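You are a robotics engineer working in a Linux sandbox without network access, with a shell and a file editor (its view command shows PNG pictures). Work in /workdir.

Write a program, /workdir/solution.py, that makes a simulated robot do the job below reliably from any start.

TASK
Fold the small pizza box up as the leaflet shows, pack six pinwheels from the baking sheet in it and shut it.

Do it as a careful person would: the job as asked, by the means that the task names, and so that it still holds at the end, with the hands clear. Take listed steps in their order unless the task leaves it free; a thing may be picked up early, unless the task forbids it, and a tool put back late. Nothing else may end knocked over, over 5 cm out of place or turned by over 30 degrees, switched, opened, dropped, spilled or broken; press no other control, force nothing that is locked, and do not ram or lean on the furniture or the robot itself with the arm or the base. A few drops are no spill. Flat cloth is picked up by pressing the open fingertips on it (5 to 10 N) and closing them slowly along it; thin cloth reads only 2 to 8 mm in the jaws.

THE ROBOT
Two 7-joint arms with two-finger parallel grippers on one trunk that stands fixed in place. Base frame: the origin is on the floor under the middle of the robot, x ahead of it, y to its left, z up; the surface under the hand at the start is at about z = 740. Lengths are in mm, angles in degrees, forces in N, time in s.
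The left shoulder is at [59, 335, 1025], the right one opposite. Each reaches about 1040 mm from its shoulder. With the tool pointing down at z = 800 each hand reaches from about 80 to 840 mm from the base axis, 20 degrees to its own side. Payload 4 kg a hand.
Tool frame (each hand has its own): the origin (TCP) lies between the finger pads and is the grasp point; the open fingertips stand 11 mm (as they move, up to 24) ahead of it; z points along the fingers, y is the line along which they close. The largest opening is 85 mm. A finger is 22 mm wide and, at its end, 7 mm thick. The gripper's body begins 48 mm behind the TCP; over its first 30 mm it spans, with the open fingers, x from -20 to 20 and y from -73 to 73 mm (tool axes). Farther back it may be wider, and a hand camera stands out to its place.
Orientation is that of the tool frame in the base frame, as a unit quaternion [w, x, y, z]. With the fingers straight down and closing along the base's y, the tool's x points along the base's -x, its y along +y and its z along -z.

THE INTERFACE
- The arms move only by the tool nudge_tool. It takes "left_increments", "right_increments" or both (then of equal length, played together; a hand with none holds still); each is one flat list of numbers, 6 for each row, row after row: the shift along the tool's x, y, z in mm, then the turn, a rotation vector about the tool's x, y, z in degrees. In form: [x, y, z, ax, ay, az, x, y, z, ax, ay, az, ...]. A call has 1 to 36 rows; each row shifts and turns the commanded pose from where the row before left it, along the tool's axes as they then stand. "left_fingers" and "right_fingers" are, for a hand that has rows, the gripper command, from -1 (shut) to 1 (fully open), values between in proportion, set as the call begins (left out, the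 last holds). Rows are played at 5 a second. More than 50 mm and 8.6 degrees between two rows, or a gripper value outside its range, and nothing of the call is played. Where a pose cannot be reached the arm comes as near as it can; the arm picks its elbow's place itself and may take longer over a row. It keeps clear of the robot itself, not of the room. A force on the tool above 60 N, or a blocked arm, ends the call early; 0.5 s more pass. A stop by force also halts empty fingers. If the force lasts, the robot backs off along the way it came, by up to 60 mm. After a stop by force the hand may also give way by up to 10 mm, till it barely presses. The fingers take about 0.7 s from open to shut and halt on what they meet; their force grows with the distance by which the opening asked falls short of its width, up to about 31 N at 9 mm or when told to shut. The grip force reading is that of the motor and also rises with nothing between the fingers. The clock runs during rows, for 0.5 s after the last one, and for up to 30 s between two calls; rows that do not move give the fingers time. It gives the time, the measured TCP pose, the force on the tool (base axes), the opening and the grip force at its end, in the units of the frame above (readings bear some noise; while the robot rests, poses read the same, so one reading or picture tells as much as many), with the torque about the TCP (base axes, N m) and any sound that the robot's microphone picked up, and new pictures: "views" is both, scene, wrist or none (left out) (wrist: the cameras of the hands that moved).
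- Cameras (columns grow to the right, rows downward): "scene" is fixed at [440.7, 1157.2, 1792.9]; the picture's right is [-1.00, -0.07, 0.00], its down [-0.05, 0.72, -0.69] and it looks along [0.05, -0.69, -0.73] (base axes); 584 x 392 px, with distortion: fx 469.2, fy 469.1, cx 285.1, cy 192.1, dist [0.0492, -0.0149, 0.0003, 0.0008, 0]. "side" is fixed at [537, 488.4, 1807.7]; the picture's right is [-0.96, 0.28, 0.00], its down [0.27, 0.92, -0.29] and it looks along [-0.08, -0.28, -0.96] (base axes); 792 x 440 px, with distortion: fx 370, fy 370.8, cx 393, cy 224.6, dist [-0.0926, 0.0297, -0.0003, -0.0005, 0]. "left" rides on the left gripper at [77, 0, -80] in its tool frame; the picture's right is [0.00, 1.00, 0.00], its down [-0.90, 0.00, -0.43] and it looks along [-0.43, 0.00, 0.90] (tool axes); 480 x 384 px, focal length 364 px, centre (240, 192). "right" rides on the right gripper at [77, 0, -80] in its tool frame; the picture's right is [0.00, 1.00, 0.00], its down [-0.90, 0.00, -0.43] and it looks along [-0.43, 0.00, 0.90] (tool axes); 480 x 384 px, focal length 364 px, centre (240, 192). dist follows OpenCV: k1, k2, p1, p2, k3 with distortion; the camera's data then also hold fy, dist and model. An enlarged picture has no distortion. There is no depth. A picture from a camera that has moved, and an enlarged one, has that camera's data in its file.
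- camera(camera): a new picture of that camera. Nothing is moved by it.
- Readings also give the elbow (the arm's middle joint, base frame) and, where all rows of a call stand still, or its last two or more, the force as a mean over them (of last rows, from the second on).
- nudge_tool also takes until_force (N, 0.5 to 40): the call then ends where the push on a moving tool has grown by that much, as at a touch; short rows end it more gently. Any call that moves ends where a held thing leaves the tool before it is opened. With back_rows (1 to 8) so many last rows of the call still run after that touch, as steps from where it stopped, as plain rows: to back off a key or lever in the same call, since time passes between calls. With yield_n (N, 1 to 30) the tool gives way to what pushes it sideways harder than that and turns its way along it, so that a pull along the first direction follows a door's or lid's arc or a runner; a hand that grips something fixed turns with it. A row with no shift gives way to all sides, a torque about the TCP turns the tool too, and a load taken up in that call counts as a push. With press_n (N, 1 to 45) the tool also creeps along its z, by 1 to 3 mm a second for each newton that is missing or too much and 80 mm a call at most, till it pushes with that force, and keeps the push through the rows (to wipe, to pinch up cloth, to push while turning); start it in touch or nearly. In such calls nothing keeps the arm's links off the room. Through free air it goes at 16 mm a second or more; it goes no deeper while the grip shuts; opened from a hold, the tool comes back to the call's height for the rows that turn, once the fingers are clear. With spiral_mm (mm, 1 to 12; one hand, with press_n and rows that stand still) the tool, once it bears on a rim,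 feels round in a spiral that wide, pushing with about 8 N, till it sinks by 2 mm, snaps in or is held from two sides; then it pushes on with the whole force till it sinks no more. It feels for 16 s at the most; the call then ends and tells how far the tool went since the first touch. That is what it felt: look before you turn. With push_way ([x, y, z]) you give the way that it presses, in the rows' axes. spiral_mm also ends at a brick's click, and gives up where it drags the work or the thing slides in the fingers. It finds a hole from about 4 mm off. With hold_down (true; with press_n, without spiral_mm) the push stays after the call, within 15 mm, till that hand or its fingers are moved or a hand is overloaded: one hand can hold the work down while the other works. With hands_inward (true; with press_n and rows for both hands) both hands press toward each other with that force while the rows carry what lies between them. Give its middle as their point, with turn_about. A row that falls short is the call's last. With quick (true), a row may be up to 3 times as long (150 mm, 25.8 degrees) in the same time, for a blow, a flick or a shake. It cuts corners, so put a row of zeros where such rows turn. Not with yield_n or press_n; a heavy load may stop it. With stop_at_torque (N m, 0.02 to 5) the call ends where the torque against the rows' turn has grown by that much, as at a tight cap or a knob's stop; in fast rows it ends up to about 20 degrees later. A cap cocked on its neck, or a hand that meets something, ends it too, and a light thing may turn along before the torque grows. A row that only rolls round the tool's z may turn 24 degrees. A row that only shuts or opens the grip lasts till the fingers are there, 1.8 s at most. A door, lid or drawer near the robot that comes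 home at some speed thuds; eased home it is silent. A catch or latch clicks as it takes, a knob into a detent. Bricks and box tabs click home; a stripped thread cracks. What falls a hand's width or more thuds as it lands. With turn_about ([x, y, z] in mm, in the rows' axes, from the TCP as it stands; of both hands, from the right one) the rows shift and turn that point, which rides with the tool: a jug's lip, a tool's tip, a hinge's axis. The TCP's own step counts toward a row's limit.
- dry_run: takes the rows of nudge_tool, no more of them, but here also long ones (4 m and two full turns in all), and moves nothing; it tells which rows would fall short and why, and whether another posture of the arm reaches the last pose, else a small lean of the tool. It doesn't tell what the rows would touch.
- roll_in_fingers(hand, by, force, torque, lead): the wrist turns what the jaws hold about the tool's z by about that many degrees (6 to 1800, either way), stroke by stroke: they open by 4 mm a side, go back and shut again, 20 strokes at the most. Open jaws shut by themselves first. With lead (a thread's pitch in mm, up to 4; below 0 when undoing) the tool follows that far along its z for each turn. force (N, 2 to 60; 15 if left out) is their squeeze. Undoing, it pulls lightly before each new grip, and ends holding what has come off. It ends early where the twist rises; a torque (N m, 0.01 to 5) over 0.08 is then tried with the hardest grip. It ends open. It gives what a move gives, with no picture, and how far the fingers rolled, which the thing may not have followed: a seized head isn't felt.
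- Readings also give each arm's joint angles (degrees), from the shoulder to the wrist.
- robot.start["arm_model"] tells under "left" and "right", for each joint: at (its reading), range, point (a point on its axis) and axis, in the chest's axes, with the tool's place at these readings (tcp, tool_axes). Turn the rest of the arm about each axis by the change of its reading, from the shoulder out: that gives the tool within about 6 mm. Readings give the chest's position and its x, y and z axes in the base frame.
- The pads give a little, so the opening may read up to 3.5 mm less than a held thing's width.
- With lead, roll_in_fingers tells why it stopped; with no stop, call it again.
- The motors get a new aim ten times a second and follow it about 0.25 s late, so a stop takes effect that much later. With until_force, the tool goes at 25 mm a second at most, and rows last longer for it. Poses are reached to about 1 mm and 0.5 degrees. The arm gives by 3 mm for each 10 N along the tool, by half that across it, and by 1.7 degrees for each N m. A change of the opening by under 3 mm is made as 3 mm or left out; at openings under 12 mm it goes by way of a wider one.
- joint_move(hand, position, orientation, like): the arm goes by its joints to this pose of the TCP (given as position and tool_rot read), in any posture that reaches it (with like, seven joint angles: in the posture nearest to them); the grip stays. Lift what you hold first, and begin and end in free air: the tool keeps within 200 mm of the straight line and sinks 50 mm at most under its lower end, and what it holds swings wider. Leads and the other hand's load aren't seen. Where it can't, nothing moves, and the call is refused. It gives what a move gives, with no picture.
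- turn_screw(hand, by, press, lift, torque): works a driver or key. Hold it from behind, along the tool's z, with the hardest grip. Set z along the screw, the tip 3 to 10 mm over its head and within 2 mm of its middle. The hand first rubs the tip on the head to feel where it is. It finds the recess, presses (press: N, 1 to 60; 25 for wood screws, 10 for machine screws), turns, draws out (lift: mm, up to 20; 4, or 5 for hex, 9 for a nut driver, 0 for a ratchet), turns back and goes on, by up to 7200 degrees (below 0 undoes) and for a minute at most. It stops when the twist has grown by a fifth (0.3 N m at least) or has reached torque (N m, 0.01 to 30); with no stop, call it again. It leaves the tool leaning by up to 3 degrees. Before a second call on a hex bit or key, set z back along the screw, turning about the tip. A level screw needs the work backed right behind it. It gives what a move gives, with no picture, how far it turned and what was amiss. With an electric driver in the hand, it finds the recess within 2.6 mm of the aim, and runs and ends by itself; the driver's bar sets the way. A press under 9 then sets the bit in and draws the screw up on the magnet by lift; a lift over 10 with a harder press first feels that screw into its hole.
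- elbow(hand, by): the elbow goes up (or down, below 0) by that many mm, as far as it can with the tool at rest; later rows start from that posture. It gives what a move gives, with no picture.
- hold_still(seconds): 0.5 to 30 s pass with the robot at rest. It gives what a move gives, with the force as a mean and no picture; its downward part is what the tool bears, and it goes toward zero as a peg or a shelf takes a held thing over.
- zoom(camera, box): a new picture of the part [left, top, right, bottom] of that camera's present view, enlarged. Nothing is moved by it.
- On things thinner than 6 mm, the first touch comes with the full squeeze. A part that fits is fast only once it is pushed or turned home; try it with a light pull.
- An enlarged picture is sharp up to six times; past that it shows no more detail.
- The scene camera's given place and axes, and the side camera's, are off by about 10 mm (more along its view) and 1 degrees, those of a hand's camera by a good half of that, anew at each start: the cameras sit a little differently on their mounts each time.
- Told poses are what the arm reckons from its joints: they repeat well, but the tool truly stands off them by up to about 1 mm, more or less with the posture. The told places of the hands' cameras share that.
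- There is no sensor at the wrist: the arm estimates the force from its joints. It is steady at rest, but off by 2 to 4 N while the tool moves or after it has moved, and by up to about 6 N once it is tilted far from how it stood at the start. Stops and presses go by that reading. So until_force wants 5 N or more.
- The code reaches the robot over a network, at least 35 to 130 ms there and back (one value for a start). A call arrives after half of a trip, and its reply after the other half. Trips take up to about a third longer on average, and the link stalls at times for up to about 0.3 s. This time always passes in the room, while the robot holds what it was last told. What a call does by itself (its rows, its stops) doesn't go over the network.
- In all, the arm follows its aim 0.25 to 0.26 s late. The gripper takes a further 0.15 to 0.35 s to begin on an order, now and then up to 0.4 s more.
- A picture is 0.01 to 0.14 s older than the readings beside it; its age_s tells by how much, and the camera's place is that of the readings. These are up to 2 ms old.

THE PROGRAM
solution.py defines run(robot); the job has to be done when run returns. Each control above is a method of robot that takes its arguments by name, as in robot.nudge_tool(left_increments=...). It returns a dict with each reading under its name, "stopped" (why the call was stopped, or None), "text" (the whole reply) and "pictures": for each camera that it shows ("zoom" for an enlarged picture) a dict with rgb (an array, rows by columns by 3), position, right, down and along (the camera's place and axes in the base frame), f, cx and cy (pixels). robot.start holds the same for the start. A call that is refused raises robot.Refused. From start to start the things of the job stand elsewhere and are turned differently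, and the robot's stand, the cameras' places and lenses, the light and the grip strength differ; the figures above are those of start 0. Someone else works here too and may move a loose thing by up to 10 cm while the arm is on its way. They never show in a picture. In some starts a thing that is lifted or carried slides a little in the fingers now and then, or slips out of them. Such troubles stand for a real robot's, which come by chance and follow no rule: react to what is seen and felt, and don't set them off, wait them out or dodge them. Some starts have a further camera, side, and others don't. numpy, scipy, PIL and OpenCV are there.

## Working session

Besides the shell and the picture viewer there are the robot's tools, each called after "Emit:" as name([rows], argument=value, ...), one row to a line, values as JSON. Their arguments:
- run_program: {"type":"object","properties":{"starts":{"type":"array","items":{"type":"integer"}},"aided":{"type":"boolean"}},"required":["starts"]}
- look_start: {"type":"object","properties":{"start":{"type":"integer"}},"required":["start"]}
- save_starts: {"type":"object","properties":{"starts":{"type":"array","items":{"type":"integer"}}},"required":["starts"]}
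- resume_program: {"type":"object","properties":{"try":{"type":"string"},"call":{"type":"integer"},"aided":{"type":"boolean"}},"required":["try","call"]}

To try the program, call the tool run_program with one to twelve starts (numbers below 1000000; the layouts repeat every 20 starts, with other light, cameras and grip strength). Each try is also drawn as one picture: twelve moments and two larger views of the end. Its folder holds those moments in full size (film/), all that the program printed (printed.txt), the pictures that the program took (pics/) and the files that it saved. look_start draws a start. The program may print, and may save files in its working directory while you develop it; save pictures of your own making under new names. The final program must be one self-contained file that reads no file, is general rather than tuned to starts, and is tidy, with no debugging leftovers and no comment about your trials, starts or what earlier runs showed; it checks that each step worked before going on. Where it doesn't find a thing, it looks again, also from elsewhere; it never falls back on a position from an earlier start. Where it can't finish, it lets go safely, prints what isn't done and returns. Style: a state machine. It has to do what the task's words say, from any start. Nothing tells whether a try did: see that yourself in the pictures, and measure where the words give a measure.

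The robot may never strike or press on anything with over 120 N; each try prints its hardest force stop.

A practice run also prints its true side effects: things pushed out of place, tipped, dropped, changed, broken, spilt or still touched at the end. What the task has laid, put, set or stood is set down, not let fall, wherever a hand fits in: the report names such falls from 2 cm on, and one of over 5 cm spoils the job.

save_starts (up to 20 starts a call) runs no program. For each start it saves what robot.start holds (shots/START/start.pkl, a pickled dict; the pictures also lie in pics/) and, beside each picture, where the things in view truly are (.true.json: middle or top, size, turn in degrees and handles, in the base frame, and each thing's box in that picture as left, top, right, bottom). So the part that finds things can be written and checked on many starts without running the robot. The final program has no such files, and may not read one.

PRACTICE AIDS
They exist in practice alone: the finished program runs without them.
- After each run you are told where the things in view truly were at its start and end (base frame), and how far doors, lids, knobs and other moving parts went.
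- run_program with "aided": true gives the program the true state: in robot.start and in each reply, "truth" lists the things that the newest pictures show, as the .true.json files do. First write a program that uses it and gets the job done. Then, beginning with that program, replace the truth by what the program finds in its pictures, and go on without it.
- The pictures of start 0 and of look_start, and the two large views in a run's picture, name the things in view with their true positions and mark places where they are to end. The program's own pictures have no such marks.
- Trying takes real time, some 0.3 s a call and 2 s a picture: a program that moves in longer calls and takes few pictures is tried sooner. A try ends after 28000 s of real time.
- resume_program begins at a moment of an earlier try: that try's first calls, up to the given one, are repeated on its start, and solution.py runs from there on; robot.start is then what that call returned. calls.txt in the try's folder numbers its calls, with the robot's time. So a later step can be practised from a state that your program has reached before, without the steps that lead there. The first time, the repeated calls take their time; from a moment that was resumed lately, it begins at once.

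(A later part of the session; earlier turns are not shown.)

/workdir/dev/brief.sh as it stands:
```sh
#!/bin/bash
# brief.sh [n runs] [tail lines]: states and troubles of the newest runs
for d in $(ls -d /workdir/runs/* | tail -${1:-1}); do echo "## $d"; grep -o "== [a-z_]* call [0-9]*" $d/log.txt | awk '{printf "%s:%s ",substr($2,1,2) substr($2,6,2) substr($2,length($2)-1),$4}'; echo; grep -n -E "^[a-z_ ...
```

Emit:
run_program(starts=[0,2,6,15], aided=true)

```text
start 0: the program ran to its end; ended at 1033 s after 575 calls; force stops 0; side effects: none; picture: runs/068_start0/film.png
truly, at the start (base frame, mm): small pizza box middle [429.0, 259.0, 741.0], turned 9.0 degrees; pinwheel middle [538.0, -51.0, 755.0], turned 8.0 degrees; small pizza box inside top [429.0, 260.0, 743.0], turned 9.0 degrees; pinwheel middle [683.0, -155.0, 755.0], turned 129.0 degrees; pinwheel middle [614.0, -192.0, 755.0], turned 73.0 degrees; pinwheel middle [645.0, -84.0, 755.0], turned 19.0 degrees; pinwheel middle [607.0, -14.0, 755.0], turned 126.0 degrees; pinwheel middle [576.0, -121.0, 755.0], turned -148.0 degrees; small pizza box right side middle [549.0, 277.0, 741.0], turned to 0.0 degrees (shut 90.0, open 0.0); small pizza box front wall middle [448.0, 134.0, 741.0], turned to -0.0 degrees (shut 90.0, open 0.0); small pizza box right front ear middle [568.0, 151.0, 741.0], turned to -0.0 degrees (shut 90.0, open 0.0); small pizza box wall top middle [453.0, 106.0, 741.0], turned to -0.0 degrees (shut 90.0, open 0.0); small pizza box inner wall middle [457.0, 79.0, 741.0], turned to 0.0 degrees (shut 90.0, open 0.0); small pizza box back wall middle [410.0, 384.0, 741.0], turned to -0.0 degrees (shut 90.0, open 0.0); small pizza box right back ear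 middle [530.0, 401.0, 741.0], turned to 0.0 degrees (shut 90.0, open 0.0); small pizza box left side middle [310.0, 241.0, 741.0], turned to 0.0 degrees (shut 90.0, open 0.0)
truly, at the end (base frame, mm): small pizza box middle [458.0, 124.0, 741.0], turned 2.0 degrees; pinwheel middle [510.0, 165.0, 754.0], turned 8.0 degrees; small pizza box inside top [458.0, 126.0, 743.0], turned 2.0 degrees; pinwheel middle [453.0, 163.0, 754.0], turned 127.0 degrees; pinwheel middle [397.0, 161.0, 754.0], turned 19.0 degrees; pinwheel middle [512.0, 98.0, 754.0], turned -148.0 degrees; pinwheel middle [458.0, 95.0, 754.0], turned 131.0 degrees; pinwheel middle [401.0, 93.0, 754.0], turned 74.0 degrees; small pizza box wall top middle [463.0, 26.0, 791.0], turned to 86.3 degrees (shut 90.0, open 0.0); baking sheet middle [610.0, -103.0, 744.0], turned 28.0 degrees; small pizza box front wall middle [463.0, 23.0, 766.0], turned to 89.4 degrees (shut 90.0, open 0.0); small pizza box inner wall middle [462.0, 30.0, 767.0], turned to 92.8 degrees (shut 90.0, open 0.0); small pizza box left front ear middle [395.0, 23.0, 766.0], turned to 89.6 degrees (shut 90.0, open 0.0); small pizza box lid flap middle [462.0, 33.0, 764.0], turned to 87.8 degrees (shut 90.0, open 0.0); small pizza box right front ear middle [530.0, 29.0, 766.0], turned to 89.6 degrees (shut 90.0, open 0.0); small pizza box back wall middle [454.0, 226.0, 766.0], turned to 89.6 degrees (shut 90.0, open 0.0)
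truly, parts that move: small pizza box right side turns from 90 (shut) to 0 (open) degrees: 0 at the start, 0 to 141.2 on the way, 89.3 at the end; small pizza box front wall turns from 90 (shut) to 0 (open) degrees: -0 at the start, -0.1 to 90.6 on the way, 89.4 at the end; small pizza box right front ear turns from 90 (shut) to 0 (open) degrees: -0 at the start, -13.8 to 133.8 on the way, 89.6 at the end; small pizza box wall top turns from 90 (shut) to 0 (open) degrees: -0 at the start, -0 to 98.9 on the way, 86.3 at the end; small pizza box inner wall turns from 90 (shut) to 0 (open) degrees: 0 at the start, 0 to 111.2 on the way, 92.8 at the end; small pizza box back wall turns from 90 (shut) to 0 (open) degrees: -0 at the start, -0 to 90 on the way, 89.6 at the end; small pizza box right back ear turns from 90 (shut) to 0 (open) degrees: 0 at the start, -13.8 to 147.7 on the way, 89.6 at the end; small pizza box left side turns from 90 (shut) to 0 (open) degrees: 0 at the start, 0 to 141.1 on the way, 89.4 at the end

start 2: the program ran to its end; ended at 1022 s after 565 calls; force stops 0; side effects: none; picture: runs/068_start2/film.png
truly, at the start (base frame, mm): small pizza box middle [546.0, 216.0, 741.0], turned 30.0 degrees; pinwheel middle [683.0, -251.0, 755.0], turned -59.0 degrees; small pizza box inside top [545.0, 218.0, 743.0], turned 30.0 degrees; pinwheel middle [724.0, -147.0, 755.0], turned 27.0 degrees; pinwheel middle [693.0, -73.0, 755.0], turned -112.0 degrees; pinwheel middle [652.0, -177.0, 755.0], turned -167.0 degrees; pinwheel middle [621.0, -104.0, 755.0], turned -56.0 degrees; pinwheel middle [755.0, -220.0, 755.0], turned -178.0 degrees; small pizza box left side middle [441.0, 156.0, 741.0], turned to 0.0 degrees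 (shut 90.0, open 0.0); small pizza box back wall middle [484.0, 326.0, 741.0], turned to -0.0 degrees (shut 90.0, open 0.0); small pizza box left back ear middle [379.0, 266.0, 741.0], turned to 0.0 degrees (shut 90.0, open 0.0); small pizza box front wall middle [609.0, 106.0, 741.0], turned to -0.0 degrees (shut 90.0, open 0.0); small pizza box right side middle [651.0, 276.0, 741.0], turned to 0.0 degrees (shut 90.0, open 0.0); small pizza box left front ear middle [504.0, 46.0, 741.0], turned to 0.0 degrees (shut 90.0, open 0.0); small pizza box wall top middle [622.0, 82.0, 741.0], turned to -0.0 degrees (shut 90.0, open 0.0); small pizza box right back ear middle [589.0, 385.0, 741.0], turned to 0.0 degrees (shut 90.0, open 0.0)
truly, at the end (base frame, mm): small pizza box middle [562.0, 117.0, 741.0], turned 6.0 degrees; pinwheel middle [611.0, 163.0, 754.0], turned -114.0 degrees; small pizza box inside top [561.0, 119.0, 743.0], turned 6.0 degrees; pinwheel middle [555.0, 155.0, 754.0], turned -58.0 degrees; pinwheel middle [501.0, 151.0, 754.0], turned 27.0 degrees; pinwheel middle [619.0, 93.0, 754.0], turned -169.0 degrees; pinwheel middle [562.0, 87.0, 754.0], turned -178.0 degrees; pinwheel middle [507.0, 81.0, 754.0], turned -61.0 degrees; baking sheet middle [689.0, -164.0, 744.0], turned -157.0 degrees; small pizza box wall top middle [572.0, 19.0, 791.0], turned to 88.0 degrees (shut 90.0, open 0.0); small pizza box front wall middle [572.0, 16.0, 766.0], turned to 89.4 degrees (shut 90.0, open 0.0); small pizza box inner wall middle [571.0, 23.0, 767.0], turned to 91.1 degrees (shut 90.0, open 0.0); small pizza box left front ear middle [505.0, 12.0, 766.0], turned to 89.6 degrees (shut 90.0, open 0.0); small pizza box lid flap middle [571.0, 26.0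, 765.0], turned to 89.0 degrees (shut 90.0, open 0.0); small pizza box right front ear middle [639.0, 26.0, 766.0], turned to 89.6 degrees (shut 90.0, open 0.0); small pizza box back wall middle [551.0, 218.0, 766.0], turned to 90.4 degrees (shut 90.0, open 0.0)
truly, parts that move: small pizza box left side turns from 90 (shut) to 0 (open) degrees: 0 at the start, 0 to 142.6 on the way, 89.8 at the end; small pizza box back wall turns from 90 (shut) to 0 (open) degrees: -0 at the start, -0 to 90.5 on the way, 90.4 at the end; small pizza box left back ear turns from 90 (shut) to 0 (open) degrees: 0 at the start, -18.1 to 148.5 on the way, 89.8 at the end; small pizza box front wall turns from 90 (shut) to 0 (open) degrees: -0 at the start, -0 to 90.7 on the way, 89.4 at the end; small pizza box right side turns from 90 (shut) to 0 (open) degrees: 0 at the start, 0 to 139.7 on the way, 89.2 at the end; small pizza box left front ear turns from 90 (shut) to 0 (open) degrees: 0 at the start, -18.1 to 136.1 on the way, 89.6 at the end; small pizza box wall top turns from 90 (shut) to 0 (open) degrees: -0 at the start, -0 to 98.7 on the way, 88 at the end; small pizza box right back ear turns from 90 (shut) to 0 (open) degrees: 0 at the start, -10.8 to 148.3 on the way, 89.8 at the end

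start 6: the program ran to its end; ended at 942 s after 526 calls; force stops 0; side effects: none; picture: runs/068_start6/film.png
truly, at the start (base frame, mm): small pizza box middle [376.0, 48.0, 741.0], turned 1.0 degrees; pinwheel middle [476.0, -429.0, 755.0], turned -42.0 degrees; small pizza box inside top [376.0, 50.0, 743.0], turned 1.0 degrees; pinwheel middle [373.0, -307.0, 755.0], turned -39.0 degrees; pinwheel middle [535.0, -379.0, 755.0], turned -161.0 degrees; pinwheel middle [484.0, -318.0, 755.0], turned 44.0 degrees; pinwheel middle [424.0, -368.0, 755.0], turned -150.0 degrees; pinwheel middle [433.0, -257.0, 755.0], turned -95.0 degrees; small pizza box front wall middle [378.0, -78.0, 741.0], turned to -0.0 degrees (shut 90.0, open 0.0); small pizza box wall top middle [379.0, -106.0, 741.0], turned to -0.0 degrees (shut 90.0, open 0.0); small pizza box left side middle [255.0, 46.0, 741.0], turned to 0.0 degrees (shut 90.0, open 0.0); small pizza box right side middle [497.0, 50.0, 741.0], turned to 0.0 degrees (shut 90.0, open 0.0); small pizza box inner wall middle [379.0, -134.0, 741.0], turned to 0.0 degrees (shut 90.0, open 0.0); baking sheet middle [454.0, -343.0, 744.0], turned -140.0 degrees; small pizza box left front ear middle [257.0, -82.0, 741.0], turned to -0.0 degrees (shut 90.0, open 0.0); small pizza box right front ear middle [499.0, -77.0, 741.0], turned to -0.0 degrees (shut 90.0, open 0.0)
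truly, at the end (base frame, mm): small pizza box middle [437.0, 116.0, 741.0], turned 3.0 degrees; pinwheel middle [485.0, 159.0, 754.0], turned -96.0 degrees; small pizza box inside top [437.0, 118.0, 743.0], turned 3.0 degrees; pinwheel middle [431.0, 156.0, 754.0], turned -39.0 degrees; pinwheel middle [376.0, 153.0, 754.0], turned 44.0 degrees; pinwheel middle [492.0, 89.0, 754.0], turned -150.0 degrees; pinwheel middle [434.0, 85.0, 754.0], turned -161.0 degrees; pinwheel middle [379.0, 85.0, 754.0], turned -43.0 degrees; baking sheet middle [454.0, -343.0, 744.0], turned -140.0 degrees; small pizza box wall top middle [441.0, 18.0, 791.0], turned to 87.4 degrees (shut 90.0, open 0.0); small pizza box front wall middle [441.0, 14.0, 766.0], turned to 89.4 degrees (shut 90.0, open 0.0); small pizza box inner wall middle [441.0, 22.0, 767.0], turned to 91.8 degrees (shut 90.0, open 0.0); small pizza box left front ear middle [374.0, 15.0, 766.0], turned to 89.6 degrees (shut 90.0, open 0.0); small pizza box lid flap middle [441.0, 26.0, 764.0], turned to 86.5 degrees (shut 90.0, open 0.0); small pizza box right front ear middle [508.0, 21.0, 766.0], turned to 89.6 degrees (shut 90.0, open 0.0); small pizza box back wall middle [432.0, 218.0, 766.0], turned to 88.5 degrees (shut 90.0, open 0.0)
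truly, parts that move: small pizza box front wall turns from 90 (shut) to 0 (open) degrees: -0 at the start, -0.1 to 90.6 on the way, 89.4 at the end; small pizza box wall top turns from 90 (shut) to 0 (open) degrees: -0 at the start, -0 to 103.2 on the way, 87.4 at the end; small pizza box left side turns from 90 (shut) to 0 (open) degrees: 0 at the start, 0 to 141.5 on the way, 89.5 at the end; small pizza box right side turns from 90 (shut) to 0 (open) degrees: 0 at the start, 0 to 141.5 on the way, 89 at the end; small pizza box inner wall turns from 90 (shut) to 0 (open) degrees: 0 at the start, 0 to 109.9 on the way, 91.8 at the end; small pizza box left front ear turns from 90 (shut) to 0 (open) degrees: -0 at the start, -14.6 to 138.5 on the way, 89.6 at the end; small pizza box right front ear turns from 90 (shut) to 0 (open) degrees: -0 at the start, -14.6 to 136.6 on the way, 89.6 at the end; small pizza box right back ear turns from 90 (shut) to 0 (open) degrees: 0 at the start, -14.6 to 149 on the way, 89.5 at the end

start 15: the program ran to its end; ended at 1007 s after 581 calls; force stops 0; side effects: none; picture: runs/068_start15/film.png
truly, at the start (base frame, mm): small pizza box middle [395.0, 308.0, 741.0], turned -28.0 degrees; pinwheel middle [453.0, -199.0, 755.0], turned 94.0 degrees; small pizza box inside top [396.0, 309.0, 743.0], turned -28.0 degrees; pinwheel middle [567.0, -62.0, 755.0], turned -145.0 degrees; pinwheel middle [526.0, -166.0, 755.0], turned -62.0 degrees; pinwheel middle [421.0, -128.0, 755.0], turned -148.0 degrees; pinwheel middle [599.0, -133.0, 755.0], turned 159.0 degrees; pinwheel middle [494.0, -95.0, 755.0], turned 105.0 degrees; baking sheet middle [510.0, -131.0, 744.0], turned 114.0 degrees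; small pizza box right front ear middle [441.0, 138.0, 741.0], turned to -0.0 degrees (shut 90.0, open 0.0); small pizza box front wall middle [335.0, 196.0, 741.0], turned to -0.0 degrees (shut 90.0, open 0.0); small pizza box wall top middle [322.0, 172.0, 741.0], turned to -0.0 degrees (shut 90.0, open 0.0); small pizza box right side middle [502.0, 250.0, 741.0], turned to 0.0 degrees (shut 90.0, open 0.0); small pizza box inner wall middle [309.0, 148.0, 741.0], turned to 0.0 degrees (shut 90.0, open 0.0); small pizza box left front ear middle [228.0, 253.0, 741.0], turned to -0.0 degrees (shut 90.0, open 0.0); box of yellow cornmeal middle [885.0, -230.0, 825.0], turned -100.0 degrees
truly, at the end (base frame, mm): small pizza box middle [453.0, 118.0, 741.0], turned -4.0 degrees; pinwheel middle [510.0, 151.0, 754.0], turned -144.0 degrees; small pizza box inside top [453.0, 120.0, 743.0], turned -4.0 degrees; pinwheel middle [455.0, 155.0, 754.0], turned 104.0 degrees; pinwheel middle [400.0, 161.0, 754.0], turned 159.0 degrees; pinwheel middle [505.0, 83.0, 754.0], turned -149.0 degrees; pinwheel middle [450.0, 87.0, 754.0], turned -61.0 degrees; pinwheel middle [396.0, 91.0, 754.0], turned 95.0 degrees; baking sheet middle [510.0, -131.0, 744.0], turned 114.0 degrees; small pizza box wall top middle [447.0, 20.0, 791.0], turned to 85.8 degrees (shut 90.0, open 0.0); small pizza box front wall middle [447.0, 17.0, 766.0], turned to 89.4 degrees (shut 90.0, open 0.0); small pizza box inner wall middle [447.0, 24.0, 767.0], turned to 93.3 degrees (shut 90.0, open 0.0); small pizza box left front ear middle [379.0, 25.0, 766.0], turned to 89.6 degrees (shut 90.0, open 0.0); small pizza box lid flap middle [447.0, 27.0, 764.0], turned to 88.4 degrees (shut 90.0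, open 0.0); small pizza box right front ear middle [514.0, 16.0, 766.0], turned to 89.6 degrees (shut 90.0, open 0.0); small pizza box back wall middle [460.0, 220.0, 766.0], turned to 90.1 degrees (shut 90.0, open 0.0)
truly, parts that move: small pizza box right front ear turns from 90 (shut) to 0 (open) degrees: -0 at the start, -12.4 to 134.9 on the way, 89.6 at the end; small pizza box front wall turns from 90 (shut) to 0 (open) degrees: -0 at the start, -0.1 to 90.6 on the way, 89.4 at the end; small pizza box wall top turns from 90 (shut) to 0 (open) degrees: -0 at the start, -0 to 99.6 on the way, 85.8 at the end; small pizza box right side turns from 90 (shut) to 0 (open) degrees: 0 at the start, 0 to 140.5 on the way, 89 at the end; small pizza box inner wall turns from 90 (shut) to 0 (open) degrees: 0 at the start, -0.1 to 111.7 on the way, 93.3 at the end; small pizza box left front ear turns from 90 (shut) to 0 (open) degrees: -0 at the start, -17.2 to 135.9 on the way, 89.6 at the end; small pizza box right back ear turns from 90 (shut) to 0 (open) degrees: 0 at the start, -12.4 to 148.6 on the way, 89.7 at the end; small pizza box left side turns from 90 (shut) to 0 (open) degrees: 0 at the start, 0 to 142.3 on the way, 89.4 at the end
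```

```bash
cd /workdir; dev/brief.sh 4 9
```

```text
## /workdir/runs/068_start0
fiblnk:0 pl_bnk:17 caraht:56 fosies:66 fofrrs:140 lifrll:170 rofrll:207 lofrll:225 fobars:234 foball:268 folies:285 pack:337 shwigs:526 shflap:544 chck:566 
 H v77 c526 l 0.69 0.36 459.0 136.4 2.3 d(-3 -1 0)
== shut_wings call 526 t922 real1287
 v78 c530 l 0.75 0.56 459.7 136.1 2.3 d(-2 -1 0) BW=29/?
 v79 c544 r 0.97 0.32 459.6 125.8 2.2 d(1 1 -1) LID=64/63 NW=89/87 FW=86/87
== shut_flap call 544 t964 real1351
== check call 566 t1011 real1437
 v81 shut 0.73 458.4 124.6 2.3 d(0 1 0) LID=90/92 FLA=92/88
The box is folded, packed with six pinwheels and shut.
end call 575 t1033 real1457
## /workdir/runs/068_start15
fiblnk:0 pl_bnk:17 caraht:56 fosies:66 fofrrs:128 lifrll:158 rofrll:195 lofrll:211 fobars:220 foball:254 folies:271 pack:324 shwigs:532 shflap:550 chck:572 
 H v80 c532 l 0.83 0.36 453.2 124.6 -4.4 d(0 -1 -0)
== shut_wings call 532 t900 real1269
 v81 c536 l 0.84 0.52 452.7 124.6 -4.5 d(-0 -1 -0) BW=30/?
 v82 c550 r 0.99 0.32 454.0 117.6 -4.0 d(1 1 0) LID=63/62 NW=87/87 FW=87/87
== shut_flap call 550 t941 real1332
== check call 572 t987 real1416
 v84 shut 0.68 453.9 118.4 -3.8 d(1 0 0) LID=90/92
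The box is folded, packed with six pinwheels and shut.
end call 581 t1007 real1433
## /workdir/runs/068_start2
fiblnk:0 pl_bnk:17 caraht:65 fosies:75 fofrrs:137 lifrll:167 rofrll:204 lofrll:220 fobars:229 foball:263 folies:280 pack:331 shwigs:515 shflap:533 chck:556 
== shut_wings call 515 t913 real1338
 v78 c519 l 0.76 0.62 559.1 123.3 7.6 d(-1 -2 1) BW=30/?
 v79 c533 r 0.95 0.33 562.2 116.9 5.7 d(0 -0 -0) LID=63/63 NW=86/88 FW=87/87
== shut_flap call 533 t955 real1410
  stop 544 stopped in row 3 (right hand): the held thing left the tool; the commanded pose is now the measured one
== check call 556 t1002 real1492
 v81 shut 0.62 562.1 116.1 5.5 d(0 -1 -1) LID=90/91
The box is folded, packed with six pinwheels and shut.
end call 565 t1022 real1507
## /workdir/runs/068_start6
fiblnk:0 pl_bnk:17 caraht:29 fosies:39 fofrrs:101 lifrll:131 rofrll:168 lofrll:184 fobars:193 foball:227 folies:244 pack:296 shwigs:477 shflap:495 chck:517 
 H v73 c477 l 0.89 0.33 437.3 126.3 3.0 d(-1 0 -0) FLA=57/66
== shut_wings call 477 t833 real1176
 v74 c481 l 0.84 0.54 437.9 126.1 3.0 d(-0 0 0) BW=28/? FLA=57/66
 v75 c495 r 0.98 0.31 438.8 117.3 2.6 d(2 1 -0) LID=65/64 NW=86/87 FW=87/87
== shut_flap call 495 t876 real1240
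== check call 517 t921 real1314
 v77 shut 0.67 438.1 117.3 2.3 d(1 1 -1) LID=90/94 FLA=92/86
The box is folded, packed with six pinwheels and shut.
end call 526 t942 real1334
```

View /workdir/runs/068_start2/film.png

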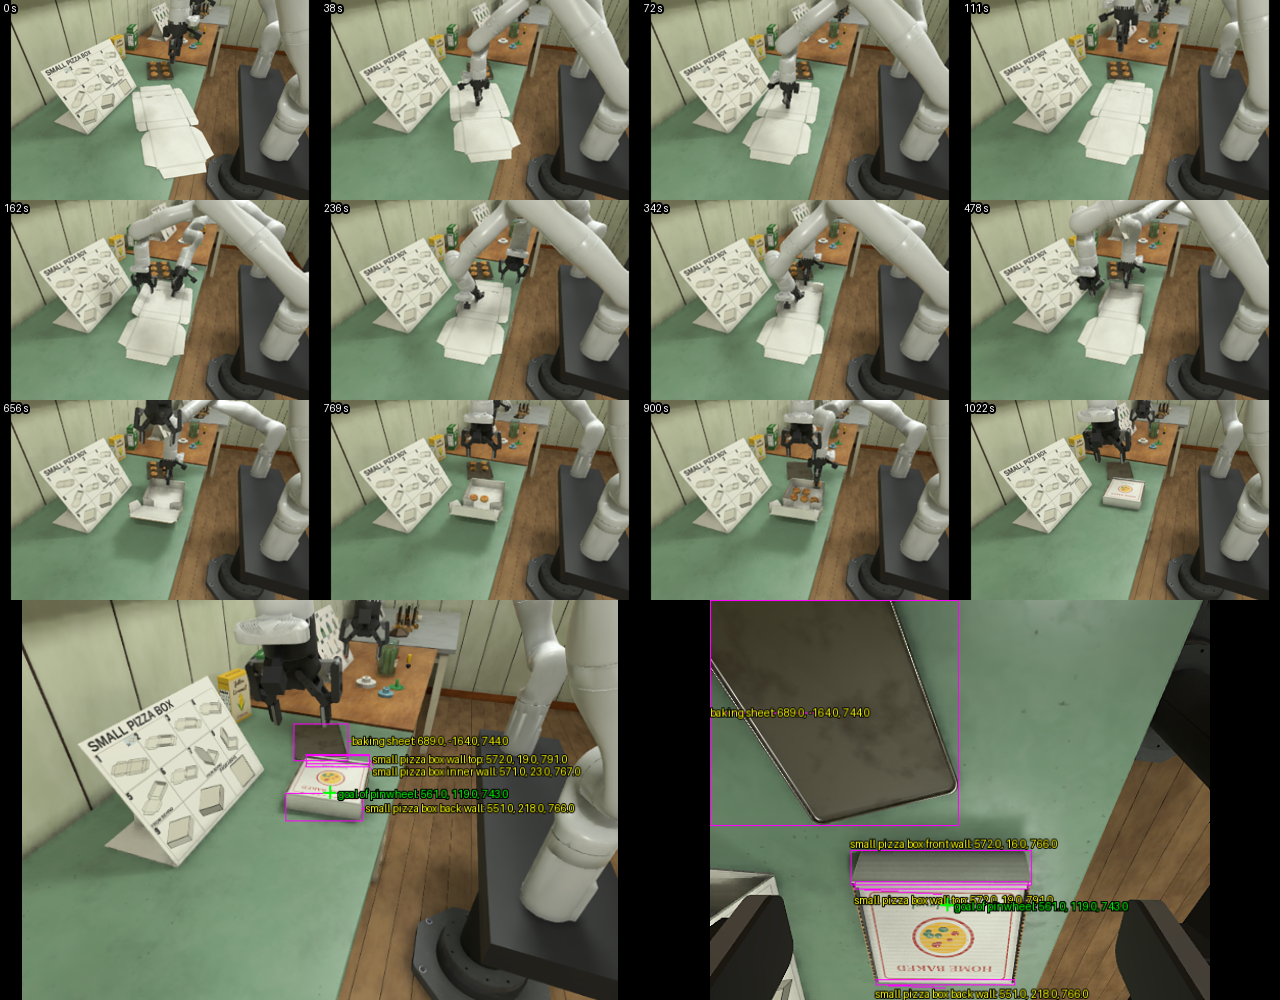

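Emit:
run_program(starts=[1,3,4,5,8,9], aided=true)

```text
start 1: the program ran to its end; ended at 438 s after 229 calls; force stops 0; side effects: none; picture: runs/069_start1/film.png
truly, at the start (base frame, mm): small pizza box middle [393.0, 225.0, 741.0], turned -10.0 degrees; pinwheel middle [458.0, -251.0, 755.0], turned 144.0 degrees; small pizza box inside top [394.0, 226.0, 743.0], turned -10.0 degrees; pinwheel middle [501.0, -97.0, 755.0], turned -151.0 degrees; pinwheel middle [404.0, -153.0, 755.0], turned 155.0 degrees; pinwheel middle [480.0, -174.0, 755.0], turned -12.0 degrees; pinwheel middle [426.0, -76.0, 755.0], turned -95.0 degrees; pinwheel middle [383.0, -230.0, 755.0], turned -98.0 degrees; small pizza box right front ear middle [490.0, 78.0, 741.0], turned to -0.0 degrees (shut 90.0, open 0.0); small pizza box front wall middle [371.0, 100.0, 741.0], turned to -0.0 degrees (shut 90.0, open 0.0); small pizza box wall top middle [366.0, 73.0, 741.0], turned to -0.0 degrees (shut 90.0, open 0.0); small pizza box right side middle [513.0, 203.0, 741.0], turned to 0.0 degrees (shut 90.0, open 0.0); small pizza box inner wall middle [361.0, 46.0, 741.0], turned to 0.0 degrees (shut 90.0, open 0.0); baking sheet middle [442.0, -163.0, 744.0], turned 164.0 degrees; pizza box leaflet middle [698.0, 222.0, 873.0], turned -94.0 degrees; small pizza box left front ear middle [252.0, 121.0, 741.0], turned to -0.0 degrees (shut 90.0, open 0.0)
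truly, at the end (base frame, mm): small pizza box middle [407.0, 223.0, 742.0], turned -3.0 degrees; pinwheel middle [458.0, -251.0, 755.0], turned 144.0 degrees; small pizza box inside top [407.0, 225.0, 743.0], turned -3.0 degrees; pinwheel middle [501.0, -97.0, 755.0], turned -151.0 degrees; pinwheel middle [404.0, -153.0, 755.0], turned 155.0 degrees; pinwheel middle [480.0, -174.0, 755.0], turned -12.0 degrees; pinwheel middle [426.0, -76.0, 755.0], turned -95.0 degrees; pinwheel middle [383.0, -230.0, 755.0], turned -98.0 degrees; small pizza box left front ear middle [331.0, 124.0, 769.0], turned to 80.3 degrees (shut 90.0, open 0.0); small pizza box right front ear middle [472.0, 115.0, 769.0], turned to 78.5 degrees (shut 90.0, open 0.0); small pizza box right side middle [506.0, 217.0, 766.0], turned to 83.6 degrees (shut 90.0, open 0.0); small pizza box right back ear middle [514.0, 343.0, 766.0], turned to -0.7 degrees (shut 90.0, open 0.0); small pizza box inner wall middle [397.0, 45.0, 755.0], turned to -1.5 degrees (shut 90.0, open 0.0); small pizza box front wall middle [400.0, 97.0, 742.0], turned to 0.0 degrees (shut 90.0, open 0.0); small pizza box wall top middle [399.0, 69.0, 743.0], turned to 27.7 degrees (shut 90.0, open 0.0); small pizza box left side middle [308.0, 228.0, 766.0], turned to 84.0 degrees (shut 90.0, open 0.0)
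truly, parts that move: small pizza box right front ear turns from 90 (shut) to 0 (open) degrees: -0 at the start, -12.9 to 134.6 on the way, 78.5 at the end; small pizza box front wall turns from 90 (shut) to 0 (open) degrees: -0 at the start, -0.1 to 5.7 on the way, 0 at the end; small pizza box wall top turns from 90 (shut) to 0 (open) degrees: -0 at the start, -0 to 99.9 on the way, 27.7 at the end; small pizza box right side turns from 90 (shut) to 0 (open) degrees: 0 at the start, 0 to 140.7 on the way, 83.6 at the end; small pizza box inner wall turns from 90 (shut) to 0 (open) degrees: 0 at the start, -1.5 to 14.9 on the way, -1.5 at the end; small pizza box left front ear turns from 90 (shut) to 0 (open) degrees: -0 at the start, -14.2 to 136.7 on the way, 80.3 at the end; small pizza box right back ear turns from 90 (shut) to 0 (open) degrees: 0 at the start, -12.9 to 0 on the way, -0.7 at the end; small pizza box back wall turns from 90 (shut) to 0 (open) degrees: -0 at the start, -0 to -0 on the way, -0 at the end

start 3: the program ran to its end; ended at 235 s after 176 calls; force stops 0; side effects: none; picture: runs/069_start3/film.png
truly, at the start (base frame, mm): small pizza box middle [400.0, 273.0, 741.0], turned 16.0 degrees; pinwheel middle [489.0, -175.0, 755.0], turned 118.0 degrees; small pizza box inside top [399.0, 275.0, 743.0], turned 16.0 degrees; pinwheel middle [465.0, -99.0, 755.0], turned 8.0 degrees; pinwheel middle [442.0, -22.0, 755.0], turned 115.0 degrees; pinwheel middle [414.0, -198.0, 755.0], turned 62.0 degrees; pinwheel middle [367.0, -45.0, 755.0], turned -3.0 degrees; pinwheel middle [391.0, -122.0, 755.0], turned -159.0 degrees; small pizza box right front ear middle [551.0, 183.0, 741.0], turned to -0.0 degrees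 (shut 90.0, open 0.0); baking sheet middle [428.0, -110.0, 744.0], turned 17.0 degrees; small pizza box right side middle [516.0, 306.0, 741.0], turned to 0.0 degrees (shut 90.0, open 0.0); small pizza box front wall middle [434.0, 152.0, 741.0], turned to -0.0 degrees (shut 90.0, open 0.0); small pizza box wall top middle [441.0, 125.0, 741.0], turned to -0.0 degrees (shut 90.0, open 0.0); small pizza box inner wall middle [449.0, 99.0, 741.0], turned to 0.0 degrees (shut 90.0, open 0.0); pizza box leaflet middle [766.0, 277.0, 873.0], turned -71.0 degrees; small pizza box left front ear middle [318.0, 118.0, 741.0], turned to -0.0 degrees (shut 90.0, open 0.0)
truly, at the end (base frame, mm): small pizza box middle [435.0, 254.0, 742.0], turned 9.0 degrees; pinwheel middle [490.0, -185.0, 755.0], turned 116.0 degrees; small pizza box inside top [435.0, 256.0, 743.0], turned 9.0 degrees; pinwheel middle [469.0, -108.0, 755.0], turned 5.0 degrees; pinwheel middle [449.0, -30.0, 755.0], turned 112.0 degrees; pinwheel middle [414.0, -205.0, 755.0], turned 59.0 degrees; pinwheel middle [374.0, -50.0, 755.0], turned -6.0 degrees; pinwheel middle [394.0, -127.0, 755.0], turned -162.0 degrees; baking sheet middle [432.0, -118.0, 744.0], turned 14.0 degrees; small pizza box back wall middle [414.0, 378.0, 741.0], turned to -0.0 degrees (shut 90.0, open 0.0); small pizza box left back ear middle [295.0, 358.0, 742.0], turned to 0.1 degrees (shut 90.0, open 0.0); small pizza box right back ear middle [534.0, 398.0, 742.0], turned to 0.0 degrees (shut 90.0, open 0.0); small pizza box left side middle [316.0, 234.0, 742.0], turned to 0.0 degrees (shut 90.0, open 0.0); small pizza box right side middle [555.0, 274.0, 742.0], turned to 0.0 degrees (shut 90.0, open 0.0); small pizza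 box inner wall middle [465.0, 75.0, 742.0], turned to 0.3 degrees (shut 90.0, open 0.0); small pizza box lid middle [395.0, 498.0, 741.0], turned to 0.0 degrees (shut 90.0, open 0.0)
truly, parts that move: small pizza box right front ear turns from 90 (shut) to 0 (open) degrees: -0 at the start, -0 to -0 on the way, 0 at the end; small pizza box right side turns from 90 (shut) to 0 (open) degrees: 0 at the start, 0 to 0 on the way, 0 at the end; small pizza box front wall turns from 90 (shut) to 0 (open) degrees: -0 at the start, -0 to 0.1 on the way, 0.1 at the end; small pizza box wall top turns from 90 (shut) to 0 (open) degrees: -0 at the start, -0 to 0.3 on the way, 0.3 at the end; small pizza box inner wall turns from 90 (shut) to 0 (open) degrees: 0 at the start, 0 to 0.3 on the way, 0.3 at the end; small pizza box left front ear turns from 90 (shut) to 0 (open) degrees: -0 at the start, -0 to -0 on the way, -0 at the end; small pizza box right back ear turns from 90 (shut) to 0 (open) degrees: 0 at the start, 0 to 0 on the way, 0 at the end; small pizza box left side turns from 90 (shut) to 0 (open) degrees: 0 at the start, 0 to 0 on the way, 0 at the end

start 4: the program ran to its end; ended at 1053 s after 589 calls; force stops 0; side effects: none; picture: runs/069_start4/film.png
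truly, at the start (base frame, mm): small pizza box middle [378.0, 111.0, 741.0], turned -3.0 degrees; pinwheel middle [485.0, -287.0, 755.0], turned -52.0 degrees; small pizza box inside top [378.0, 112.0, 743.0], turned -3.0 degrees; pinwheel middle [430.0, -346.0, 755.0], turned 58.0 degrees; pinwheel middle [427.0, -235.0, 755.0], turned 142.0 degrees; pinwheel middle [539.0, -228.0, 755.0], turned 55.0 degrees; pinwheel middle [373.0, -294.0, 755.0], turned 2.0 degrees; pinwheel middle [481.0, -176.0, 755.0], turned -63.0 degrees; small pizza box right front ear middle [491.0, -23.0, 741.0], turned to -0.0 degrees (shut 90.0, open 0.0); small pizza box right side middle [499.0, 104.0, 741.0], turned to 0.0 degrees (shut 90.0, open 0.0); baking sheet middle [456.0, -261.0, 744.0], turned -42.0 degrees; small pizza box front wall middle [370.0, -15.0, 741.0], turned to -0.0 degrees (shut 90.0, open 0.0); small pizza box wall top middle [369.0, -43.0, 741.0], turned to -0.0 degrees (shut 90.0, open 0.0); small pizza box inner wall middle [367.0, -71.0, 741.0], turned to 0.0 degrees (shut 90.0, open 0.0); small pizza box right back ear middle [506.0, 229.0, 741.0], turned to 0.0 degrees (shut 90.0, open 0.0); small pizza box left front ear middle [250.0, -10.0, 741.0], turned to -0.0 degrees (shut 90.0, open 0.0)
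truly, at the end (base frame, mm): small pizza box middle [450.0, 117.0, 741.0], turned 2.0 degrees; pinwheel middle [504.0, 158.0, 754.0], turned -64.0 degrees; small pizza box inside top [450.0, 118.0, 743.0], turned 2.0 degrees; pinwheel middle [449.0, 158.0, 754.0], turned 53.0 degrees; pinwheel middle [393.0, 156.0, 754.0], turned 140.0 degrees; pinwheel middle [505.0, 90.0, 754.0], turned -53.0 degrees; pinwheel middle [451.0, 87.0, 754.0], turned 2.0 degrees; pinwheel middle [396.0, 86.0, 754.0], turned 56.0 degrees; baking sheet middle [456.0, -261.0, 744.0], turned -42.0 degrees; small pizza box wall top middle [452.0, 18.0, 791.0], turned to 84.8 degrees (shut 90.0, open 0.0); small pizza box front wall middle [452.0, 15.0, 766.0], turned to 89.4 degrees (shut 90.0, open 0.0); small pizza box inner wall middle [452.0, 22.0, 767.0], turned to 94.3 degrees (shut 90.0, open 0.0); small pizza box left front ear middle [385.0, 17.0, 766.0], turned to 89.6 degrees (shut 90.0, open 0.0); small pizza box lid flap middle [452.0, 25.0, 766.0], turned to 89.3 degrees (shut 90.0, open 0.0); small pizza box right front ear middle [520.0, 20.0, 766.0], turned to 89.6 degrees (shut 90.0, open 0.0); small pizza box back wall middle [447.0, 218.0, 766.0], turned to 90.3 degrees (shut 90.0, open 0.0)
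truly, parts that move: small pizza box right front ear turns from 90 (shut) to 0 (open) degrees: -0 at the start, -13.9 to 134.3 on the way, 89.6 at the end; small pizza box right side turns from 90 (shut) to 0 (open) degrees: 0 at the start, 0 to 141.2 on the way, 88.9 at the end; small pizza box front wall turns from 90 (shut) to 0 (open) degrees: -0 at the start, -0 to 90.9 on the way, 89.4 at the end; small pizza box wall top turns from 90 (shut) to 0 (open) degrees: -0 at the start, -0 to 98.8 on the way, 84.8 at the end; small pizza box inner wall turns from 90 (shut) to 0 (open) degrees: 0 at the start, 0 to 116.6 on the way, 94.3 at the end; small pizza box right back ear turns from 90 (shut) to 0 (open) degrees: 0 at the start, -13.9 to 148.7 on the way, 89.8 at the end; small pizza box left front ear turns from 90 (shut) to 0 (open) degrees: -0 at the start, -13.6 to 134.1 on the way, 89.6 at the end; small pizza box back wall turns from 90 (shut) to 0 (open) degrees: -0 at the start, -0.1 to 90.5 on the way, 90.3 at the end

start 5: the program ran to its end; ended at 993 s after 570 calls; force stops 0; side effects: none; picture: runs/069_start5/film.png
truly, at the start (base frame, mm): small pizza box middle [393.0, 239.0, 741.0], turned 10.0 degrees; pinwheel middle [494.0, -196.0, 755.0], turned -129.0 degrees; small pizza box inside top [393.0, 240.0, 743.0], turned 10.0 degrees; pinwheel middle [664.0, -143.0, 755.0], turned 178.0 degrees; pinwheel middle [548.0, -253.0, 755.0], turned 113.0 degrees; pinwheel middle [610.0, -86.0, 755.0], turned -126.0 degrees; pinwheel middle [552.0, -141.0, 755.0], turned 124.0 degrees; pinwheel middle [606.0, -198.0, 755.0], turned -43.0 degrees; small pizza box wall top middle [420.0, 87.0, 741.0], turned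 to -0.0 degrees (shut 90.0, open 0.0); small pizza box front wall middle [415.0, 114.0, 741.0], turned to -0.0 degrees (shut 90.0, open 0.0); small pizza box inner wall middle [425.0, 60.0, 741.0], turned to 0.0 degrees (shut 90.0, open 0.0); small pizza box right front ear middle [535.0, 134.0, 741.0], turned to -0.0 degrees (shut 90.0, open 0.0); small pizza box left front ear middle [296.0, 92.0, 741.0], turned to -0.0 degrees (shut 90.0, open 0.0); small pizza box right side middle [513.0, 260.0, 741.0], turned to 0.0 degrees (shut 90.0, open 0.0); baking sheet middle [579.0, -170.0, 744.0], turned 133.0 degrees; small pizza box left side middle [274.0, 217.0, 741.0], turned to 0.0 degrees (shut 90.0, open 0.0)
truly, at the end (base frame, mm): small pizza box middle [448.0, 117.0, 741.0], turned 3.0 degrees; pinwheel middle [497.0, 159.0, 754.0], turned -126.0 degrees; small pizza box inside top [448.0, 118.0, 743.0], turned 3.0 degrees; pinwheel middle [445.0, 157.0, 754.0], turned 178.0 degrees; pinwheel middle [388.0, 154.0, 754.0], turned 123.0 degrees; pinwheel middle [503.0, 90.0, 754.0], turned -128.0 degrees; pinwheel middle [445.0, 89.0, 754.0], turned -43.0 degrees; pinwheel middle [390.0, 85.0, 754.0], turned 113.0 degrees; baking sheet middle [579.0, -170.0, 744.0], turned 133.0 degrees; small pizza box wall top middle [453.0, 18.0, 791.0], turned to 85.5 degrees (shut 90.0, open 0.0); small pizza box front wall middle [453.0, 15.0, 766.0], turned to 89.4 degrees (shut 90.0, open 0.0); small pizza box inner wall middle [452.0, 22.0, 767.0], turned to 93.6 degrees (shut 90.0, open 0.0); small pizza box left front ear middle [385.0, 15.0, 766.0], turned to 89.6 degrees (shut 90.0, open 0.0); small pizza box lid flap middle [452.0, 26.0, 764.0], turned to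 88.0 degrees (shut 90.0, open 0.0); small pizza box right front ear middle [520.0, 21.0, 766.0], turned to 89.6 degrees (shut 90.0, open 0.0); small pizza box back wall middle [444.0, 218.0, 766.0], turned to 89.7 degrees (shut 90.0, open 0.0)
truly, parts that move: small pizza box wall top turns from 90 (shut) to 0 (open) degrees: -0 at the start, -0 to 99.1 on the way, 85.5 at the end; small pizza box front wall turns from 90 (shut) to 0 (open) degrees: -0 at the start, -0.1 to 90.6 on the way, 89.4 at the end; small pizza box inner wall turns from 90 (shut) to 0 (open) degrees: 0 at the start, 0 to 112.2 on the way, 93.6 at the end; small pizza box right front ear turns from 90 (shut) to 0 (open) degrees: -0 at the start, -14.8 to 136.7 on the way, 89.6 at the end; small pizza box left front ear turns from 90 (shut) to 0 (open) degrees: -0 at the start, -16.1 to 136.5 on the way, 89.6 at the end; small pizza box right side turns from 90 (shut) to 0 (open) degrees: 0 at the start, 0 to 141.7 on the way, 89 at the end; small pizza box left side turns from 90 (shut) to 0 (open) degrees: 0 at the start, 0 to 141.9 on the way, 89.4 at the end; small pizza box lid turns from 90 (shut) to 0 (open) degrees: 0 at the start, -1.5 to 92.2 on the way, 92.2 at the end

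start 8: the program ran to its end; ended at 1036 s after 595 calls; force stops 0; side effects: none; picture: runs/069_start8/film.png
truly, at the start (base frame, mm): small pizza box middle [402.0, 193.0, 741.0], turned -13.0 degrees; pinwheel middle [485.0, -168.0, 755.0], turned 67.0 degrees; small pizza box inside top [403.0, 195.0, 743.0], turned -13.0 degrees; pinwheel middle [450.0, -238.0, 755.0], turned -126.0 degrees; pinwheel middle [379.0, -203.0, 755.0], turned -16.0 degrees; pinwheel middle [414.0, -133.0, 755.0], turned -72.0 degrees; pinwheel middle [522.0, -274.0, 755.0], turned -19.0 degrees; pinwheel middle [557.0, -204.0, 755.0], turned -137.0 degrees; small pizza box right side middle [521.0, 166.0, 741.0], turned to 0.0 degrees (shut 90.0, open 0.0); baking sheet middle [468.0, -203.0, 744.0], turned -116.0 degrees; pizza box leaflet middle [751.0, 184.0, 873.0], turned -103.0 degrees; small pizza box right back ear middle [548.0, 289.0, 741.0], turned to 0.0 degrees (shut 90.0, open 0.0); small pizza box right front ear middle [492.0, 42.0, 741.0], turned to -0.0 degrees (shut 90.0, open 0.0); small pizza box back wall middle [430.0, 316.0, 741.0], turned to -0.0 degrees (shut 90.0, open 0.0); small pizza box front wall middle [374.0, 70.0, 741.0], turned to -0.0 degrees (shut 90.0, open 0.0); small pizza box wall top middle [368.0, 43.0, 741.0], turned to -0.0 degrees (shut 90.0, open 0.0)
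truly, at the end (base frame, mm): small pizza box middle [421.0, 114.0, 741.0], turned -1.0 degrees; pinwheel middle [472.0, 153.0, 754.0], turned -72.0 degrees; small pizza box inside top [421.0, 115.0, 743.0], turned -1.0 degrees; pinwheel middle [416.0, 154.0, 754.0], turned 68.0 degrees; pinwheel middle [362.0, 155.0, 754.0], turned -137.0 degrees; pinwheel middle [471.0, 84.0, 754.0], turned -16.0 degrees; pinwheel middle [418.0, 85.0, 754.0], turned -127.0 degrees; pinwheel middle [361.0, 86.0, 754.0], turned -19.0 degrees; baking sheet middle [468.0, -203.0, 744.0], turned -116.0 degrees; small pizza box wall top middle [419.0, 15.0, 791.0], turned to 83.0 degrees (shut 90.0, open 0.0); small pizza box front wall middle [419.0, 12.0, 766.0], turned to 89.5 degrees (shut 90.0, open 0.0); small pizza box inner wall middle [420.0, 19.0, 767.0], turned to 96.1 degrees (shut 90.0, open 0.0); small pizza box left front ear middle [352.0, 16.0, 766.0], turned to 89.6 degrees (shut 90.0, open 0.0); small pizza box lid flap middle [420.0, 23.0, 764.0], turned to 88.5 degrees (shut 90.0, open 0.0); small pizza box right front ear middle [487.0, 14.0, 766.0], turned to 89.6 degrees (shut 90.0, open 0.0); small pizza box back wall middle [423.0, 215.0, 766.0], turned to 90.2 degrees (shut 90.0, open 0.0)
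truly, parts that move: small pizza box right side turns from 90 (shut) to 0 (open) degrees: 0 at the start, 0 to 141.5 on the way, 88.8 at the end; small pizza box right back ear turns from 90 (shut) to 0 (open) degrees: 0 at the start, -14.6 to 150 on the way, 89.7 at the end; small pizza box right front ear turns from 90 (shut) to 0 (open) degrees: -0 at the start, -14.6 to 135.8 on the way, 89.6 at the end; small pizza box back wall turns from 90 (shut) to 0 (open) degrees: -0 at the start, -0 to 90.5 on the way, 90.2 at the end; small pizza box front wall turns from 90 (shut) to 0 (open) degrees: -0 at the start, -0.1 to 90.6 on the way, 89.5 at the end; small pizza box wall top turns from 90 (shut) to 0 (open) degrees: -0 at the start, -0 to 98.7 on the way, 83 at the end; small pizza box inner wall turns from 90 (shut) to 0 (open) degrees: 0 at the start, -0.2 to 115.2 on the way, 96.1 at the end; small pizza box left front ear turns from 90 (shut) to 0 (open) degrees: -0 at the start, -15.9 to 135.1 on the way, 89.6 at the end

start 9: the program ran to its end; ended at 1022 s after 561 calls; force stops 0; side effects: none; picture: runs/069_start9/film.png
truly, at the start (base frame, mm): small pizza box middle [456.0, 140.0, 741.0], turned -16.0 degrees; pinwheel middle [471.0, -336.0, 755.0], turned -76.0 degrees; small pizza box inside top [457.0, 142.0, 743.0], turned -16.0 degrees; pinwheel middle [512.0, -233.0, 755.0], turned -87.0 degrees; pinwheel middle [366.0, -297.0, 755.0], turned -21.0 degrees; pinwheel middle [439.0, -265.0, 755.0], turned 118.0 degrees; pinwheel middle [544.0, -304.0, 755.0], turned 32.0 degrees; pinwheel middle [397.0, -369.0, 755.0], turned 35.0 degrees; small pizza box front wall middle [421.0, 19.0, 741.0], turned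 to -0.0 degrees (shut 90.0, open 0.0); small pizza box wall top middle [414.0, -8.0, 741.0], turned to -0.0 degrees (shut 90.0, open 0.0); small pizza box inner wall middle [406.0, -35.0, 741.0], turned to 0.0 degrees (shut 90.0, open 0.0); small pizza box right front ear middle [537.0, -16.0, 741.0], turned to -0.0 degrees (shut 90.0, open 0.0); small pizza box right side middle [573.0, 107.0, 741.0], turned to 0.0 degrees (shut 90.0, open 0.0); small pizza box left front ear middle [305.0, 51.0, 741.0], turned to -0.0 degrees (shut 90.0, open 0.0); small pizza box left side middle [340.0, 173.0, 741.0], turned to 0.0 degrees (shut 90.0, open 0.0); baking sheet middle [455.0, -301.0, 744.0], turned -66.0 degrees
truly, at the end (base frame, mm): small pizza box middle [439.0, 115.0, 741.0], turned -2.0 degrees; pinwheel middle [497.0, 153.0, 754.0], turned -86.0 degrees; small pizza box inside top [439.0, 117.0, 743.0], turned -2.0 degrees; pinwheel middle [439.0, 155.0, 754.0], turned 118.0 degrees; pinwheel middle [388.0, 158.0, 754.0], turned 31.0 degrees; pinwheel middle [495.0, 83.0, 754.0], turned -21.0 degrees; pinwheel middle [437.0, 85.0, 754.0], turned -76.0 degrees; pinwheel middle [383.0, 89.0, 754.0], turned 35.0 degrees; baking sheet middle [455.0, -301.0, 744.0], turned -66.0 degrees; small pizza box wall top middle [436.0, 17.0, 791.0], turned to 84.6 degrees (shut 90.0, open 0.0); small pizza box front wall middle [436.0, 13.0, 766.0], turned to 89.4 degrees (shut 90.0, open 0.0); small pizza box inner wall middle [436.0, 20.0, 767.0], turned to 94.5 degrees (shut 90.0, open 0.0); small pizza box left front ear middle [369.0, 19.0, 766.0], turned to 89.6 degrees (shut 90.0, open 0.0); small pizza box lid flap middle [436.0, 24.0, 765.0], turned to 89.1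 degrees (shut 90.0, open 0.0); small pizza box right front ear middle [504.0, 15.0, 766.0], turned to 89.6 degrees (shut 90.0, open 0.0); small pizza box back wall middle [443.0, 216.0, 766.0], turned to 90.3 degrees (shut 90.0, open 0.0)
truly, parts that move: small pizza box front wall turns from 90 (shut) to 0 (open) degrees: -0 at the start, -0.1 to 90.8 on the way, 89.4 at the end; small pizza box wall top turns from 90 (shut) to 0 (open) degrees: -0 at the start, -0 to 100.5 on the way, 84.6 at the end; small pizza box inner wall turns from 90 (shut) to 0 (open) degrees: 0 at the start, -0.4 to 113.1 on the way, 94.5 at the end; small pizza box right front ear turns from 90 (shut) to 0 (open) degrees: -0 at the start, -13.2 to 135.3 on the way, 89.6 at the end; small pizza box right side turns from 90 (shut) to 0 (open) degrees: 0 at the start, 0 to 140.9 on the way, 88.9 at the end; small pizza box left front ear turns from 90 (shut) to 0 (open) degrees: -0 at the start, -14.1 to 136 on the way, 89.6 at the end; small pizza box left side turns from 90 (shut) to 0 (open) degrees: 0 at the start, 0 to 141.3 on the way, 89.3 at the end; small pizza box back wall turns from 90 (shut) to 0 (open) degrees: -0 at the start, -0 to 90.3 on the way, 90.3 at the end
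```

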